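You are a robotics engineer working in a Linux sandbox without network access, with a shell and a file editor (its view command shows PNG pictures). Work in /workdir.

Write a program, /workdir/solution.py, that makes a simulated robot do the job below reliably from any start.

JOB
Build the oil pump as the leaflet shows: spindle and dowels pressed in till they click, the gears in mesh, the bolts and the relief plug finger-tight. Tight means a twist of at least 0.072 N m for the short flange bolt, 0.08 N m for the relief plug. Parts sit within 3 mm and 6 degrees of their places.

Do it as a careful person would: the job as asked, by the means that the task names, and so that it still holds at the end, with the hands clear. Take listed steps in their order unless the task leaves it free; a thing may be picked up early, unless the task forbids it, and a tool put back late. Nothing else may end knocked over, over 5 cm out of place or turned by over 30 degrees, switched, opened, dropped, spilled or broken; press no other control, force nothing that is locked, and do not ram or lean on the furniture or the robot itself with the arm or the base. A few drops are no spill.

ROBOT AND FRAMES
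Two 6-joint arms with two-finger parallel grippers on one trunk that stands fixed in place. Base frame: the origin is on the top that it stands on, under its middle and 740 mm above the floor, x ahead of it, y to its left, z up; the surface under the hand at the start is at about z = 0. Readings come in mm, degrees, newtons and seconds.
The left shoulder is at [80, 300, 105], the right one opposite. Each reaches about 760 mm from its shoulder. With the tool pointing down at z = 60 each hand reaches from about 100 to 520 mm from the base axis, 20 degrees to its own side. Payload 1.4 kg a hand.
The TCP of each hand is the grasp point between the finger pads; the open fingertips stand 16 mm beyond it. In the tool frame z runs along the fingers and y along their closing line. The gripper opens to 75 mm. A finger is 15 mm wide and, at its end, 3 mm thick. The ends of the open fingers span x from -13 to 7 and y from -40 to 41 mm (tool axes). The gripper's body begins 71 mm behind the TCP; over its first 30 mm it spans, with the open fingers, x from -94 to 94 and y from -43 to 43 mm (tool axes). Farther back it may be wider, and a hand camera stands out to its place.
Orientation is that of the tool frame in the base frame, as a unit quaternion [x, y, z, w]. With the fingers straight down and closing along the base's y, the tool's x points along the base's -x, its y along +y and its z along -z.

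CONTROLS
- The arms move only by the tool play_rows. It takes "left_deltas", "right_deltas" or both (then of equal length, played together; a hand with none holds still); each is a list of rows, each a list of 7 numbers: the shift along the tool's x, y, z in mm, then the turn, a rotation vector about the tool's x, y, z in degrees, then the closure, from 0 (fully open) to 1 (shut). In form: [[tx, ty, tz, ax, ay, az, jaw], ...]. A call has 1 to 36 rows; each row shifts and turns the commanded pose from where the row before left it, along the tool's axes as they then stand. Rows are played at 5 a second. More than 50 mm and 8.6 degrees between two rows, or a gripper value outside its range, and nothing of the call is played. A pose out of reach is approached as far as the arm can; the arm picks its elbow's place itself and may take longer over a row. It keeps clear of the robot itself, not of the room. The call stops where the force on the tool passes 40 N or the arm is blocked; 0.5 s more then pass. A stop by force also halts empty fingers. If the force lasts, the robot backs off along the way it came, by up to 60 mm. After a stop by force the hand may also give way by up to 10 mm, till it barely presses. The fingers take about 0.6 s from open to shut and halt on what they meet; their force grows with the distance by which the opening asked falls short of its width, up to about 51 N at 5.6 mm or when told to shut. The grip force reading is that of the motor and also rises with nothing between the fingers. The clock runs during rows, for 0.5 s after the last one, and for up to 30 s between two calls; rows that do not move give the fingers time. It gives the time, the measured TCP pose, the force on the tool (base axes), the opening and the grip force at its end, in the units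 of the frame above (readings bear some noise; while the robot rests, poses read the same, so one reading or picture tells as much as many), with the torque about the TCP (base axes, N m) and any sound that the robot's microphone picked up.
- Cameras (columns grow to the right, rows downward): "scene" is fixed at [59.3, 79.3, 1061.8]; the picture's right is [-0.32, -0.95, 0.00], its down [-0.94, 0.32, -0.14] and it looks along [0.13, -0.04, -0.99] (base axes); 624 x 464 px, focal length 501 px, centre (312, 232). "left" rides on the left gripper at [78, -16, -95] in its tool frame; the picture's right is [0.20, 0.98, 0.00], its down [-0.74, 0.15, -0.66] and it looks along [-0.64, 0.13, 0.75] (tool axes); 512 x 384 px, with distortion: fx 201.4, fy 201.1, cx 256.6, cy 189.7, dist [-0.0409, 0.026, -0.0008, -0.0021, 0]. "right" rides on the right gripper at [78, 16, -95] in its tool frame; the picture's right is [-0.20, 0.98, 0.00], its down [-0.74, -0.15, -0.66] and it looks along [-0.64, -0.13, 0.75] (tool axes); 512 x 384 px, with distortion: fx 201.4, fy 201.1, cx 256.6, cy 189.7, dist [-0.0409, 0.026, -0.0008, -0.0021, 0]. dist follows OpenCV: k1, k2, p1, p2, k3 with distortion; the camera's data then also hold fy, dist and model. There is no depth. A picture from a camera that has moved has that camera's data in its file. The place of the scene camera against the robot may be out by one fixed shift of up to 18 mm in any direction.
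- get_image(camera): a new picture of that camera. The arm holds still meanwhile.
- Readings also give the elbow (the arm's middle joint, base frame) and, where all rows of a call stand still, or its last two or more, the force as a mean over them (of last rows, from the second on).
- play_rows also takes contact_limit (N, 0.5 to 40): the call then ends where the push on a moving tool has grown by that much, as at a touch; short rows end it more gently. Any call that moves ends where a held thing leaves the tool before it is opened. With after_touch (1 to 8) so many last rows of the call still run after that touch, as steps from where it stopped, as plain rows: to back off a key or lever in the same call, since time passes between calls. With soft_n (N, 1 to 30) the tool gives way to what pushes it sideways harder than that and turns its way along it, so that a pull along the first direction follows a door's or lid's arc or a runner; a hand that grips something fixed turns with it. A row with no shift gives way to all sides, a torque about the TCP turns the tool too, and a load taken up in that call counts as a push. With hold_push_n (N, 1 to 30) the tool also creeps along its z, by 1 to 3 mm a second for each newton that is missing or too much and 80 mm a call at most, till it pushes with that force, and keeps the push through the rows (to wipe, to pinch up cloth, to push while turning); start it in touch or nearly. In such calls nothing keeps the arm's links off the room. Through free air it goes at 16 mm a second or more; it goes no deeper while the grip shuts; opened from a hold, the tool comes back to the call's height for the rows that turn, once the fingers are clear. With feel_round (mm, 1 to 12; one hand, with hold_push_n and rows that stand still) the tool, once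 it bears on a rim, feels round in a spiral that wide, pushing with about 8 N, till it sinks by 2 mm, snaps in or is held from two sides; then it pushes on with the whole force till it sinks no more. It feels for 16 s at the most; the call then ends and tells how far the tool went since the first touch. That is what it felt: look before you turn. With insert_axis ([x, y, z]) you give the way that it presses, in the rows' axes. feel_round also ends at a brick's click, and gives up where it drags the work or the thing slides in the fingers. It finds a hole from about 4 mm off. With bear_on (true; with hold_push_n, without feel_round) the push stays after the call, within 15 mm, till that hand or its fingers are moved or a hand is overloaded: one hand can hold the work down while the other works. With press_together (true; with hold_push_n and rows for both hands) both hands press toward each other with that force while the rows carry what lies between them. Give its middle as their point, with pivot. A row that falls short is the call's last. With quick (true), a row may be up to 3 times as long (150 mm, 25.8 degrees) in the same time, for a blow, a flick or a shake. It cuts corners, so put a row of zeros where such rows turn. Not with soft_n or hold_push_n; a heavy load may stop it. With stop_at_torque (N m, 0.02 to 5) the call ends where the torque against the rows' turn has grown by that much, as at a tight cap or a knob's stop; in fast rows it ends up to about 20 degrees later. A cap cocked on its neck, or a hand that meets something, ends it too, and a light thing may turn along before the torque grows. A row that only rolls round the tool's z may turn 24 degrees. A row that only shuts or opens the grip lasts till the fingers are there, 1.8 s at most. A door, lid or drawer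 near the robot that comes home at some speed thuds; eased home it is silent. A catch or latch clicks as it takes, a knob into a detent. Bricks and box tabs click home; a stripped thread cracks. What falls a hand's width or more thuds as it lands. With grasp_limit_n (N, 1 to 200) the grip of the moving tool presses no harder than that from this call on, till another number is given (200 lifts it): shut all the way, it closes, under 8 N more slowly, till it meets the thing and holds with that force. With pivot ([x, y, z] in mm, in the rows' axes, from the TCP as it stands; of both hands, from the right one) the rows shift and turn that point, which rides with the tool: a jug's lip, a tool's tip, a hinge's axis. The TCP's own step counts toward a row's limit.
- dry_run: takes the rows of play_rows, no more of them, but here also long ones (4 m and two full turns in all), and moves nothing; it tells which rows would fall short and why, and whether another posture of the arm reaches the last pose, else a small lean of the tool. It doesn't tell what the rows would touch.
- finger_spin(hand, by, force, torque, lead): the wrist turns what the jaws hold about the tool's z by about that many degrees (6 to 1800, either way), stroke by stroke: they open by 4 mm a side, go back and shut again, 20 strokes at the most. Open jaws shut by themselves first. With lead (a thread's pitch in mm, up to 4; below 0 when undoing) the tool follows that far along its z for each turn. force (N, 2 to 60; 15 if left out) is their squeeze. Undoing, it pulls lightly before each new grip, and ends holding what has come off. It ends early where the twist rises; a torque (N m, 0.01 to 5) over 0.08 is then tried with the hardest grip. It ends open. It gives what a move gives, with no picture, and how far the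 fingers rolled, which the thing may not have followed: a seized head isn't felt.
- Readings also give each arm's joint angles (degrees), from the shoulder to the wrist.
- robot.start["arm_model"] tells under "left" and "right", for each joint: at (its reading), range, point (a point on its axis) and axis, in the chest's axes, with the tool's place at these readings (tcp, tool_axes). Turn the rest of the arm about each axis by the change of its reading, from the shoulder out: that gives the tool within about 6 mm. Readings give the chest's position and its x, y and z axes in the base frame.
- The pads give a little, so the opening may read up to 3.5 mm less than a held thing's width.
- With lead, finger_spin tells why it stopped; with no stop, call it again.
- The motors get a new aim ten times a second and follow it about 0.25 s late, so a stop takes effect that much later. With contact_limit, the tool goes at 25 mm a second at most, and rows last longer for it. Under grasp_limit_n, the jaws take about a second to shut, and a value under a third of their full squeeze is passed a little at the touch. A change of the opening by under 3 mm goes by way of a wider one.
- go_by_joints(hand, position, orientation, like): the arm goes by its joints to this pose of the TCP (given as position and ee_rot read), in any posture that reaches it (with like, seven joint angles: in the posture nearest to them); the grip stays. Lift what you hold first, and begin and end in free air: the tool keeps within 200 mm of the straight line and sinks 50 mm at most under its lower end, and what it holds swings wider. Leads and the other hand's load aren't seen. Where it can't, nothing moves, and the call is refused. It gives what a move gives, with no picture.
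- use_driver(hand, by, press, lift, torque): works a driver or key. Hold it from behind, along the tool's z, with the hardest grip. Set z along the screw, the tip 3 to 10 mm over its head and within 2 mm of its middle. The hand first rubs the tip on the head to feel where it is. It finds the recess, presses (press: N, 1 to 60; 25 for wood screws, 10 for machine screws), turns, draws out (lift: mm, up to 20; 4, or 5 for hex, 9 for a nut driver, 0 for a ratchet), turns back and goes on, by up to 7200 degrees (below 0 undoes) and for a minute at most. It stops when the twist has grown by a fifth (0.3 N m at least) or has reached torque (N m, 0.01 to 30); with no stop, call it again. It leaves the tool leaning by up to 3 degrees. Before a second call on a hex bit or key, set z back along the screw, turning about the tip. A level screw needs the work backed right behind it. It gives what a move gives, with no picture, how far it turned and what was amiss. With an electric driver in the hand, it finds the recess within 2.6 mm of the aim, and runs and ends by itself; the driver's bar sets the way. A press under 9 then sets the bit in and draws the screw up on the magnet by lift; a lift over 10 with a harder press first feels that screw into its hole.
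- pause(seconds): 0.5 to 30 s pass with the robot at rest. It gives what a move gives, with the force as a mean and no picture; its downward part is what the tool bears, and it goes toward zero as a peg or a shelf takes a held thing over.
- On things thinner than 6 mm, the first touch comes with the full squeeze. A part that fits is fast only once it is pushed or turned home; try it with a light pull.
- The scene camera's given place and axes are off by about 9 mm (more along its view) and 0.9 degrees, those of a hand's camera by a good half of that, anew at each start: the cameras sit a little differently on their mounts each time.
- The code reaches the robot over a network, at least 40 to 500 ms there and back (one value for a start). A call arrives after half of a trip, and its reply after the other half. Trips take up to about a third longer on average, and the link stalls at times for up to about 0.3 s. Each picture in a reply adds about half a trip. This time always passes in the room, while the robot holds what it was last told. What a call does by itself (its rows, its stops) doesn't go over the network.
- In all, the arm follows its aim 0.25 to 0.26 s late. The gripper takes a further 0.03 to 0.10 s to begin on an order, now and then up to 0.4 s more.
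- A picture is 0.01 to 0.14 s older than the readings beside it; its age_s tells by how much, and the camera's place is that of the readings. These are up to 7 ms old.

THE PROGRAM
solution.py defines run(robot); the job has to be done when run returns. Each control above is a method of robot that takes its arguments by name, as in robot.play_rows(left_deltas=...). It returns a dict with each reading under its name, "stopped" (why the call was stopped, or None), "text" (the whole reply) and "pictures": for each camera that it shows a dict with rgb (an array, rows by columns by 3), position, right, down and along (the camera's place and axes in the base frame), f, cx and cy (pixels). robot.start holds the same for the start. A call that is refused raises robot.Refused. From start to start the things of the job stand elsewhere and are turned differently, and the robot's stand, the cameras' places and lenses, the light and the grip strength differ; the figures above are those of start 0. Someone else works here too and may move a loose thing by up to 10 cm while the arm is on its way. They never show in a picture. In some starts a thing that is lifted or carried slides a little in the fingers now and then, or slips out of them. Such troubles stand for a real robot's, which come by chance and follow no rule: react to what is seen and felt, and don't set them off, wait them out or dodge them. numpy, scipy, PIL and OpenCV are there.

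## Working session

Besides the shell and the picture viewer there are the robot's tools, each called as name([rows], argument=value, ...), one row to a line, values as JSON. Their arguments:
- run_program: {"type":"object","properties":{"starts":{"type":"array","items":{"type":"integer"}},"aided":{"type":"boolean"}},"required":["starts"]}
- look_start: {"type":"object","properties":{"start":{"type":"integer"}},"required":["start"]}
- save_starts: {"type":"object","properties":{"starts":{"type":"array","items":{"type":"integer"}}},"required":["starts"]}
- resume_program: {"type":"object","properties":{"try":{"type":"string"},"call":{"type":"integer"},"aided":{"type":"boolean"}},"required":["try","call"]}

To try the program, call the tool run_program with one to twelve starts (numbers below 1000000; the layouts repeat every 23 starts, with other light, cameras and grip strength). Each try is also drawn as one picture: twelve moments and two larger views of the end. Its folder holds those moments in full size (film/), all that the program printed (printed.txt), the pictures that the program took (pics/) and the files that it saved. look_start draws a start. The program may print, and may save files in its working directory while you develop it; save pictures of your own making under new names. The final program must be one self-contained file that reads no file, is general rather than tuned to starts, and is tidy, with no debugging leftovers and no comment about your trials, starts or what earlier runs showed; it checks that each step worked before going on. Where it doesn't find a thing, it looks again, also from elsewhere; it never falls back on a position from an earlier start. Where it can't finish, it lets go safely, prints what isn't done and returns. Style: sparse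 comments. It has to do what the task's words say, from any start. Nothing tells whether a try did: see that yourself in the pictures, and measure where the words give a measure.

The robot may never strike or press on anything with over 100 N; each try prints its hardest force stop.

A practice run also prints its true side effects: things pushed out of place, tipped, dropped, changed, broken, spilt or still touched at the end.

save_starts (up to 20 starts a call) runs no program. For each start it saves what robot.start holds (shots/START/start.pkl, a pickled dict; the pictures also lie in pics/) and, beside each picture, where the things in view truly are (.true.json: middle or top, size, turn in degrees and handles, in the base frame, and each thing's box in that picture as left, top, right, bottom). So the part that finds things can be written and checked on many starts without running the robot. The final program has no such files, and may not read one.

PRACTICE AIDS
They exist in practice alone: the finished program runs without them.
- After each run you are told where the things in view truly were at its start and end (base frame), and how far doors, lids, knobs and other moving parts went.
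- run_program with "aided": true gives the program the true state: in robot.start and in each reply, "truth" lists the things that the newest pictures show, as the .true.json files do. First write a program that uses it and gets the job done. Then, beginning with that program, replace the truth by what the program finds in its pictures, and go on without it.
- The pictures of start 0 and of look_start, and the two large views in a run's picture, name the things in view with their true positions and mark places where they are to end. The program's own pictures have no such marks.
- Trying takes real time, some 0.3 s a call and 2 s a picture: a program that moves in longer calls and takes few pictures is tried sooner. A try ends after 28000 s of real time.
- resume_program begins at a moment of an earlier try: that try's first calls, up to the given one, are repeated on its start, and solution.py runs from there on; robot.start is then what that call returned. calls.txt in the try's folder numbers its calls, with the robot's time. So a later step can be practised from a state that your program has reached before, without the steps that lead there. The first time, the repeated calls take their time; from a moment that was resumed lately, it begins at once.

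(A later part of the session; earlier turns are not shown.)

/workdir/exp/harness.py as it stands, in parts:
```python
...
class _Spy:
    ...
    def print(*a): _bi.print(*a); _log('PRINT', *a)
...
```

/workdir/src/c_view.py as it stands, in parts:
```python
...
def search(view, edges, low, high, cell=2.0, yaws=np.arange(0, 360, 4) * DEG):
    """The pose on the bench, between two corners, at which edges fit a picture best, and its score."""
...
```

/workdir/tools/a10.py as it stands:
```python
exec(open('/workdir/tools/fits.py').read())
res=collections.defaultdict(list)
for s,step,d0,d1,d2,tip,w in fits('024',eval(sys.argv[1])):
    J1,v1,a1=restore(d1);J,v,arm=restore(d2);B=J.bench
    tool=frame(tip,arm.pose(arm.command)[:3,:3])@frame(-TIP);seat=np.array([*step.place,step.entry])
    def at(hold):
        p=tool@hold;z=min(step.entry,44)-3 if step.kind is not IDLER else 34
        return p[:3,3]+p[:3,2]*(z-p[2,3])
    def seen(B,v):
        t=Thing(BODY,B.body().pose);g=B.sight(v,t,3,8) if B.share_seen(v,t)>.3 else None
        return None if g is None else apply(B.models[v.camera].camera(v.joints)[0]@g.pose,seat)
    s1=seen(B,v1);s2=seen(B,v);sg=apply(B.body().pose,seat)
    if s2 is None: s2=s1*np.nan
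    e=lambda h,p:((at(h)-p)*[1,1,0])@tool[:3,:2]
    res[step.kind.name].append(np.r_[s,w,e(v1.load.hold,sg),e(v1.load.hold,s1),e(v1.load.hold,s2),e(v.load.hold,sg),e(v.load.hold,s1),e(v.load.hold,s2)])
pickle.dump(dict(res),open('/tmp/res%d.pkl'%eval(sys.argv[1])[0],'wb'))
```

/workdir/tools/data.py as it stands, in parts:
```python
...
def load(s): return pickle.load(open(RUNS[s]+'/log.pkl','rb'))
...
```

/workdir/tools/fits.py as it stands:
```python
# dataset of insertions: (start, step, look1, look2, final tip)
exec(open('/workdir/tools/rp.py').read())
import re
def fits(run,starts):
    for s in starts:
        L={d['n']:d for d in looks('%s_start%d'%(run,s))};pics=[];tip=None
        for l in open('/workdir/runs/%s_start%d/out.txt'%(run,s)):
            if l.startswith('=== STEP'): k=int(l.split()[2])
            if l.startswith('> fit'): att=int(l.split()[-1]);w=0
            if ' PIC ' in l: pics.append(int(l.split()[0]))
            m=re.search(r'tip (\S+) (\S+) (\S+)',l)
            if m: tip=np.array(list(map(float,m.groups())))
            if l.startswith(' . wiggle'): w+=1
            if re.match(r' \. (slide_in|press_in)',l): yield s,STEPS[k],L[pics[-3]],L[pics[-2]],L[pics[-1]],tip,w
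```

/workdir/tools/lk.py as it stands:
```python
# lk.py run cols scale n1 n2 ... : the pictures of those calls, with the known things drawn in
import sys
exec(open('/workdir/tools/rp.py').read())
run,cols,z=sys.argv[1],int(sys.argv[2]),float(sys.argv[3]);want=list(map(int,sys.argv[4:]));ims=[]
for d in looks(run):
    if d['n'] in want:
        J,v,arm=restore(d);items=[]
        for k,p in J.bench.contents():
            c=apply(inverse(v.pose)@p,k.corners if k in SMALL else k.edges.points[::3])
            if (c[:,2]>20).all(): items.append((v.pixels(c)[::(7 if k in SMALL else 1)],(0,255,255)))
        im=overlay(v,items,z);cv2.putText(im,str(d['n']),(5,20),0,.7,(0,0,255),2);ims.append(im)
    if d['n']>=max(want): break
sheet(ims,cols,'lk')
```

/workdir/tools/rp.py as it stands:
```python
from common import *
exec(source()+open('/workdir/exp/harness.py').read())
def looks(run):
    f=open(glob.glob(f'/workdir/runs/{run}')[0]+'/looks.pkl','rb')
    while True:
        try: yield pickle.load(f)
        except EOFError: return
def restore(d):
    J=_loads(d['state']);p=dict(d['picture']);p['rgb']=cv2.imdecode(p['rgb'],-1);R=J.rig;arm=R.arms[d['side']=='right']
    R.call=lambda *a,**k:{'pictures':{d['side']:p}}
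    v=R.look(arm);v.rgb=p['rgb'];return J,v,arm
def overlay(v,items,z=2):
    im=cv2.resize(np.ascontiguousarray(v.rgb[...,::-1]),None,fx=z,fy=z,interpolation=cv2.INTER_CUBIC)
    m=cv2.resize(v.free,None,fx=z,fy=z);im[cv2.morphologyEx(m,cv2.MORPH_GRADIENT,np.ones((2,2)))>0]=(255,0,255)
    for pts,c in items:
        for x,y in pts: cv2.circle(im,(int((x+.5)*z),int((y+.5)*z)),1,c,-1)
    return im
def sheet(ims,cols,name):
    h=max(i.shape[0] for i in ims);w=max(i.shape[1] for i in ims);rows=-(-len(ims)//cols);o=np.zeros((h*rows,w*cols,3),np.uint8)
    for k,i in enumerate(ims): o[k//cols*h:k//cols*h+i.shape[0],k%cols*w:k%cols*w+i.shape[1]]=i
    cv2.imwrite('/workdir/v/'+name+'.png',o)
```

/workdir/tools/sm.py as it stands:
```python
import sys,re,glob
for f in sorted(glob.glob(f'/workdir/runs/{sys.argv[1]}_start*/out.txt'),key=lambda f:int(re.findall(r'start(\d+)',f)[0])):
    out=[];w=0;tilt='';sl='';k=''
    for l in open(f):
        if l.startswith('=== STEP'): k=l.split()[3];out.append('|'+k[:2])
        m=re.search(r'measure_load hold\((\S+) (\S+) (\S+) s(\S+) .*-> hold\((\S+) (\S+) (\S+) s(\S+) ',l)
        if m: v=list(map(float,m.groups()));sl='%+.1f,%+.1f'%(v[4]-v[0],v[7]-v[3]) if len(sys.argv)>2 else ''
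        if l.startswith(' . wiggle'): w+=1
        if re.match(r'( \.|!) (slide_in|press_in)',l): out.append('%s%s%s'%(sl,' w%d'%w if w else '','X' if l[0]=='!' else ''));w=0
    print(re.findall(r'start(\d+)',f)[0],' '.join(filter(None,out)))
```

```bash
cd /workdir && cat > tools/a11.py <<'E'
import sys,re,glob
want=sys.argv[2].split(',')
for f in sorted(glob.glob(f'/workdir/runs/{sys.argv[1]}_start*/out.txt'),key=lambda f:int(re.findall(r'start(\d+)',f)[0])):
    seq=[]
    for l in open(f):
        if l.startswith('=== STEP'): k=l.split()[3];k={'relief':'plug'}.get(k,k)
        m=re.search(r'-> hold\((\S+) (\S+) (\S+) ',l)
        if m: hz=float(m.group(3))-16
        if ' PIC ' in l: seq=[]
        m=re.search(r'[LR](\d+) tip (\S+) (\S+) (\S+) .* F \S+ \S+ (\S+) ',l)
        if m and 'k' in dir() and 'hz' in dir():
            if int(m.group(1)) in (9,10): seq=[];continue
            t=re.findall(k+r'\(\S+ z(\d+)',l)
            seq.append('%s%.1f/%s%s%s'%('w' if m.group(1)=='13' else '',float(m.group(4))-hz,m.group(5),'(%s)'%max(t) if t else '','*' if 'heard' in l else ''))
        if re.match(r'( \.|!) (slide_in|press_in)',l) and k in want: print(re.findall(r'start(\d+)',f)[0],k[:3],' '.join(seq[:9]))
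E
python tools/a11.py 024 dowel,spindle
```

```text
3 dow 30.9/1(33) 29.2/3(31) 25.7/8(28) 20.8/12(23)*
3 dow 32.1/3(33) 29.4/3(31) 26.1/8(28) 21.1/10(23)*
3 spi 12.1/2(11) 10.5/1(10) 7.1/7(7) 3.0/13(3)*
4 dow 32.1/2(33) 29.0/1(31) 25.7/6(28) 23.8/9(27) 19.1/13(23)*
4 dow 34.4/2(34) w32.5/1(32) 31.2/2(31) 28.0/4(29) 25.5/8(27) 20.6/11(23)*
4 spi 10.5/2(12) 9.5/3(11) 5.9/8(7) 1.2/11(3)*
5 dow 30.9/2(32) 28.5/2(30) 26.1/8(27) 21.4/10(23)*
5 dow 31.3/3(32) 29.8/3(30) 26.7/6(28) 22.0/11(23)*
5 spi 11.5/2(12) 10.4/3(10) 7.3/6(8) 1.9/9(3)*
6 dow 31.6/2(31) 29.1/4(29) 27.3/8(28) 22.2/10(23)*
6 dow 32.0/1(32) 30.2/2(30) 26.8/4(27) 22.3/8(23)*
6 spi 12.7/1(12) 11.3/3(11) 7.9/4(8) 2.4/9(3)*
7 dow 31.5/1(32) 29.8/2(31) 26.6/6(28) 21.4/13(23)*
7 dow 31.6/2(33) 28.6/3(31) 25.3/6(28) 21.0/7(25) 19.6/13(24)*
7 spi 11.8/0(12) 10.6/2(11) 7.3/5(8) 2.1/10(3)*
8 dow 31.8/3(33) 28.8/3(30) 25.2/9(27) 20.6/14(23)*
8 dow 30.9/1(32) 29.4/3(31) 26.0/6(28) 24.4/10(27) 20.7/13(23)*
8 spi 12.0/3(11) 9.5/3(9) 7.1/7(7) 2.7/12(3)*
9 dow 32.1/1(33) 29.7/2(31) 25.9/7(27) 21.2/17(23)*
9 dow 31.9/4(31) 29.7/3(30) 27.2/8(27) 22.8/12(23)*
9 spi 10.7/1(12) 8.8/3(10) 5.2/8(7) 0.6/14(3)*
10 dow 30.7/3(31) 29.3/1(30) 26.4/5(28) 21.5/6(23)*
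10 dow 32.6/1(33) 31.0/2(31) 27.5/7(28) 22.2/10(23)*
10 spi 12.1/2(12) 10.6/1(11) 7.3/5(8) 3.1/6(4)*
11 dow 31.0/2(32) 28.5/3(30) 26.6/9(28) 22.3/12(23)*
11 dow 31.4/3(32) 30.1/3(30) 27.5/6(28) 22.4/10(23)*
14 dow 31.6/2(32) 30.3/2(30) 27.0/9(27) 22.8/14(23)*
14 dow 31.9/3(32) 30.7/4(31) 27.4/8(28) 22.7/10(23)*
14 spi 11.7/2(12) 9.7/2(10) 7.0/8(7) 2.3/15(3)*
15 dow 33.3/3(34) 30.1/2(31) 25.9/9(27) 20.7/12(23)*
15 dow 30.7/2(34) 30.3/4 29.6/9 28.9/11 28.3/16(34) 27.2/20 26.2/24(34) w30.3/5 30.4/3
15 spi 14.3/5(14) w14.2/4 14.3/3 13.3/10 12.4/13 w14.1/5(14) 14.1/4 13.5/10 12.9/13(14)
15 spi 12.1/2(11) 9.4/4(9) 6.6/8(7) 2.0/9(3)*
16 dow 30.2/2(31) 28.1/2(29) 24.2/6(26) 22.3/16(24)*
16 dow 31.7/2(32) 29.9/3(30) 27.1/7(28) 22.0/10(23)*
16 spi 9.4/1(12) 6.8/3(10) 3.7/9(7) -1.0/11(3)*
```

```bash
cd /workdir && python tools/a11.py 024 idler,drive,cover,plunger | sort -k2,2 -s; python tools/a11.py 024 bolt | grep w
```

```text
3 cov 53.0/-2(52) 44.3/1(44) 35.0/1(34) 34.8/2
4 cov 55.4/-2(55) 47.1/-2(47) 39.7/-1(39) 34.5/2(34) 34.5/1
5 cov 55.4/-1(55) 47.0/-2(46) 38.3/-2(38) 34.8/-0(34) 34.8/1
6 cov 55.6/-1(56) 46.1/-2(46) 37.5/-2(37) 33.9/1(34)
7 cov 49.4/-2(44) 40.2/-1(35) 39.1/5(34) w39.1/1 w39.0/0 w38.9/2 w39.0/2(34) w39.1/2 w38.9/3(34)
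7 cov 63.3/2 w63.3/2 w63.5/2(59) w63.6/2(59) w63.5/3(58) w63.8/2(58) w52.3/-1(48) 38.8/-1 38.6/4(34)
7 cov 63.2/4 w63.3/2(58) w63.2/3 w63.1/1(58) w54.0/-1(49) 39.6/-4(35) 38.8/4(34) w38.8/2 w38.8/1(34)
7 cov 57.5/-1(57) 49.3/-1(49) 44.2/1(44) 37.8/-1(37) 35.0/-1(34) 35.0/-0
8 cov 54.7/-2(54) 46.1/-2(45) 37.5/-1(36) 35.1/2(34) 35.1/2
9 cov 51.4/-2(51) 37.9/-0(38) 34.4/0(34) 34.4/2
10 cov 60.2/1(60) 60.1/3 w56.0/-2(55) 49.1/-2(48) 44.6/-0(44) 38.9/-1(38) 35.1/2(34) 35.1/-0
15 cov 53.9/-1(54) 45.3/-2(45) 35.7/-2(36) 33.8/1(34)
16 cov 54.1/-0(53) 45.5/-1(44) 37.7/-0(36) 35.7/3(34) 35.7/3 w35.1/2(34)
3 dri 18.9/-1(17) 10.3/-1(8) 4.9/4(3) 4.9/4
4 dri 25.8/0(24) 25.6/2 w16.2/-1(13) 5.7/2(3)
5 dri 19.8/-0(18) 11.6/-1(10) 4.6/2(3)
6 dri 13.6/-2(13) 3.6/-0(3)
7 dri 16.4/-1(17) 8.6/-1(10) 2.6/1(4)
8 dri 13.8/-0(13) 4.1/1(4) 3.8/2(3)
9 dri 16.9/-0(14) 9.6/-1(7) 5.9/4(3) 5.9/4 w5.6/3
10 dri 18.3/-2(16) 10.4/-1(8) 5.6/0(3) 5.5/2 w5.5/2(3)
14 dri 17.9/-1(16) 9.4/-2(8) 4.8/2(3) 4.8/2
15 dri 18.2/-0(18) 9.9/-1(10) 3.3/1(3)
16 dri 19.0/-2(18) 11.0/-1(10) 4.1/1(3)
3 idl 37.5/-0(36) 28.5/0(27) 23.2/2(22)
4 idl 43.3/4(43) 43.1/5 w43.3/2(43) w38.2/-1(38) 29.8/-1(29) 22.5/1(22)
5 idl 37.4/0(37) 29.0/0(28) 21.7/-1(21)
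6 idl 38.1/-1(37) 31.3/-0(30) 23.7/-1(23)
7 idl 39.8/0(39) 32.1/-1(32) 24.3/-0(24)
8 idl 34.7/-0(34) 24.6/-1(24)
9 idl 36.7/-1(35) 27.8/-2(26) 23.4/4(22)
10 idl 37.8/-1(37) 30.2/0(30) 23.7/0(23)
14 idl 40.1/0(40) 31.5/-0(31) 23.2/-0(23)
15 idl 37.4/-1(37) 28.9/-1(28) 23.1/1(23)
16 idl 37.1/0(37) 27.6/-0(27) 24.8/3(25)
3 plu 44.1/1(44) 40.6/3(40)
4 plu 47.9/2(48) 39.1/0(39)
5 plu 43.9/-1(44) 39.9/3(40)
6 plu 47.1/3(48) 37.5/1(38)
7 plu 45.7/1(46) 39.4/1(40)
8 plu 45.7/1(45) 40.8/3(41) 40.8/4
9 plu 44.4/-0(43) 39.6/2(38)
15 plu 42.1/-1(41) 39.3/2(39)
16 plu 45.5/-0(45) 42.4/4(43) 42.4/4 w42.4/2
3 bol 50.1/6(49) 49.9/8 w50.2/3 w50.1/4 w50.1/4(49) w50.2/3 w43.1/-1(41) 34.3/1(33) 32.8/5(32)
6 bol 45.0/0(44) 37.4/0(36) 32.7/4(32) 32.7/3 w32.6/2
8 bol 45.5/0(44) 38.5/-1(37) 33.1/2(32) 33.1/3 w33.1/2
9 bol 48.2/1(49) 47.9/4 w48.0/2 w44.4/0(45) 37.0/-1(37) 31.0/-1(32)
10 bol 48.5/3(49) 48.4/4 w48.6/2(49) w48.4/1 w48.1/3(49) w42.4/-0(43) 35.2/-1(36) 31.1/1(32) 31.0/1(32)
10 bol 47.9/3(49) 47.7/6 w47.7/3(49) w47.8/2 w43.1/-1(44) 34.0/-0(35) 30.5/4(32)
15 bol 48.8/3(49) 48.3/5 w48.4/4 w48.3/2 w48.4/4 w48.3/4 w48.4/3 w48.3/1(49) w42.6/-1(42)
15 bol 46.9/4(49) 46.5/6 w46.6/1(49) w46.8/3(49) w46.5/3(49) w46.8/2(49) w40.7/-0(43) 33.2/1(36) 30.3/0(33)
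```

```bash
cd /workdir
awk '/confirm.*plunger/,/PRINT/' runs/024_start6/out.txt | cut -c1-200 | head; grep -n "PIC" runs/024_start10/out.txt | sed -n '/482 PIC/,$p' | awk '{print $2}' | head -12 | tr '\n' ' '; grep -E "THINGS" runs/024_start14/out.txt | cut -c1-200; grep -m3 "choose_grasp cover" runs/024_start14/out.txt; cd tools; cat > a9.py <<'E'
import pickle,glob,numpy as np,collections
np.set_printoptions(precision=1,suppress=True,linewidth=170)
R=collections.defaultdict(list)
for f in glob.glob('/tmp/res*.pkl'):
    for k,v in pickle.load(open(f,'rb')).items():
        for r in v: R[int(r[0])].append('%s%.1f,%.1f'%(k[:2],r[-2],r[-1]))
for s in sorted(R): print(s,' '.join(R[s]))
E
python a9.py
```

```text
> confirm right plunger
  617 PIC right 
 . locate  pump body<154.7 -67.4 0.0 y-111.9 t0.0> -> <154.4 -67.1 -0.1 y-112.0 t0.0> (0.3s)
 . shows_fitted  plunger -> False (0.3s)
  619 1060s R9 tip 102.6 -73.5 110.4 y-172 miss 0.7 0.9 1.4 F 1 -1 -0 M-0.03 w74.7/0 
  620 PIC right 
 . locate  pump body<154.4 -67.1 0.0 y-112.0 t0.0> -> <154.2 -67.6 -0.0 y-111.8 t0.0> (0.3s)
 . shows_fitted  plunger -> False (0.3s)
  622 1065s R17 tip 186.5 -108.6 109.9 y-52 miss -0.2 0.9 0.9 F -0 -0 -1 M-0.03 w74.7/0 
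  623 PIC right 
482 485 488 491 494 497 500 503 506 509 512 515 THINGS pump body<225.6 100.1 0.0 y-4.0 t0.0> cover<483.7 -53.6 0.0 y163.9 t0.0> bolt holder<277.3 -94.4 0.0 y-90.2 t0.0> idler gear<477.6 511.4 0.0 y16.0 t0.0> bolt<7.8 292.7 0.0 y-9.2 t0.0> drive gea
 . choose_grasp cover [cover<483.6 -54.0 0.0 y163.9 t0.0>] -> [[149.21 right <493.8 -57.4 17.6 y163.6 t11.9> <14.2 0.0 15.1 y0.0 t11.8>] ] (0.5s)
! choose_grasp cover [cover<488.8 -51.9 0.0 y163.9 t0.0>] TROUBLE no hand can take it where it is
 . choose_grasp cover [cover<483.0 -51.7 0.0 y164.0 t0.0>] -> [[159.24 right <493.2 -55.1 17.6 y163.7 t11.9> <14.2 0.0 15.1 y0.0 t11.8>] ] (0.3s)
3 do-0.9,-1.0 do-1.4,0.6 sp-0.2,-0.6 id-0.2,-0.8 dr0.0,1.1 conan,nan bo-0.5,-1.2 bo-0.8,-0.9 bo-0.4,-1.5 bo-1.0,-0.5 pl-1.9,-0.0 renan,nan
4 do-0.4,0.6 do-1.3,-0.4 sp-0.2,0.2 id0.7,0.0 dr-0.3,-0.4 conan,nan bo0.2,-0.2 bo-1.2,0.2 bo0.1,-0.1 bo-0.8,-0.0 pl-1.2,-0.0 re-0.4,0.3
5 do0.0,-0.1 do-1.0,-0.4 sp0.1,-0.4 id-0.6,-0.3 dr0.4,-0.8 conan,nan bo-1.2,-0.1 bo-0.5,-0.1 bo-1.7,0.2 bo-0.4,-1.0 pl-0.1,-0.5 re-0.4,-0.5
6 do-0.1,0.1 do-1.2,-0.5 sp1.0,0.7 id-0.0,-0.7 dr0.1,1.4 conan,nan bo-0.4,-0.5 bo0.4,-0.4 bo0.5,-1.0 bo-1.1,-0.3 pl-0.2,0.0
7 do-0.6,0.4 do-0.7,-0.4 sp-1.0,0.9 id-0.2,0.4 dr-0.7,-0.1 conan,nan bo-1.3,-0.0 bo0.1,0.3 bo-1.2,0.1 bo-0.1,0.4 pl-0.5,0.7 re-0.5,0.2
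8 do-1.1,0.0 do-1.0,0.7 sp-0.4,-0.5 id0.1,-0.2 dr-0.3,0.2 conan,nan bo-0.3,0.1 bo0.0,-0.1 bo-0.6,-0.0 bo-0.2,-0.4 pl-0.8,0.4 re-0.4,0.0
9 do-1.5,0.5 do0.1,-0.5 sp-2.1,0.7 id0.2,0.9 dr1.0,-1.1 conan,nan bo-0.5,0.8 bo0.0,-0.8 bo-0.1,-0.8 bo-0.5,-1.0 pl-0.1,-1.0 re0.1,-0.8
10 do0.3,0.5 do-0.6,0.0 sp-0.1,0.5 id0.8,0.2 dr-0.7,-0.0 conan,nan bo-0.6,1.0 bo-1.3,-1.0 bo0.0,0.7
11 do0.0,0.4 do-0.5,0.3
14 do-0.3,-0.0 do-0.8,-0.2 sp-0.8,-0.4 id-0.7,0.7 dr-0.4,-0.6
15 do-1.5,0.0 do-1.3,0.4 sp-0.4,-0.2 id0.2,-0.5 dr-0.2,0.3 conan,nan bo-0.5,0.7 bo-1.1,0.6 bo-1.0,0.4 bo-2.0,0.3 pl-0.5,-0.2 re-1.6,0.4
16 do-0.5,0.2 do-1.0,-0.7 sp-0.9,0.5 id-1.2,0.1 dr-0.5,-0.3 conan,nan bo0.2,0.1 bo-1.0,-0.4 bo0.2,0.0 bo-0.5,-0.7 pl-1.7,-0.8 re-1.2,-0.9
```

```bash
cd /workdir && wc -l src/*.py
```

```text
   140 src/a_kin.py
    93 src/b_room.py
   245 src/c_view.py
    79 src/d_shapes.py
   123 src/e_calib.py
   135 src/f_arm.py
   200 src/g_parts.py
   365 src/h_bench.py
   165 src/i_rig.py
   198 src/j_plan.py
   304 src/k_job.py
  2047 total
```

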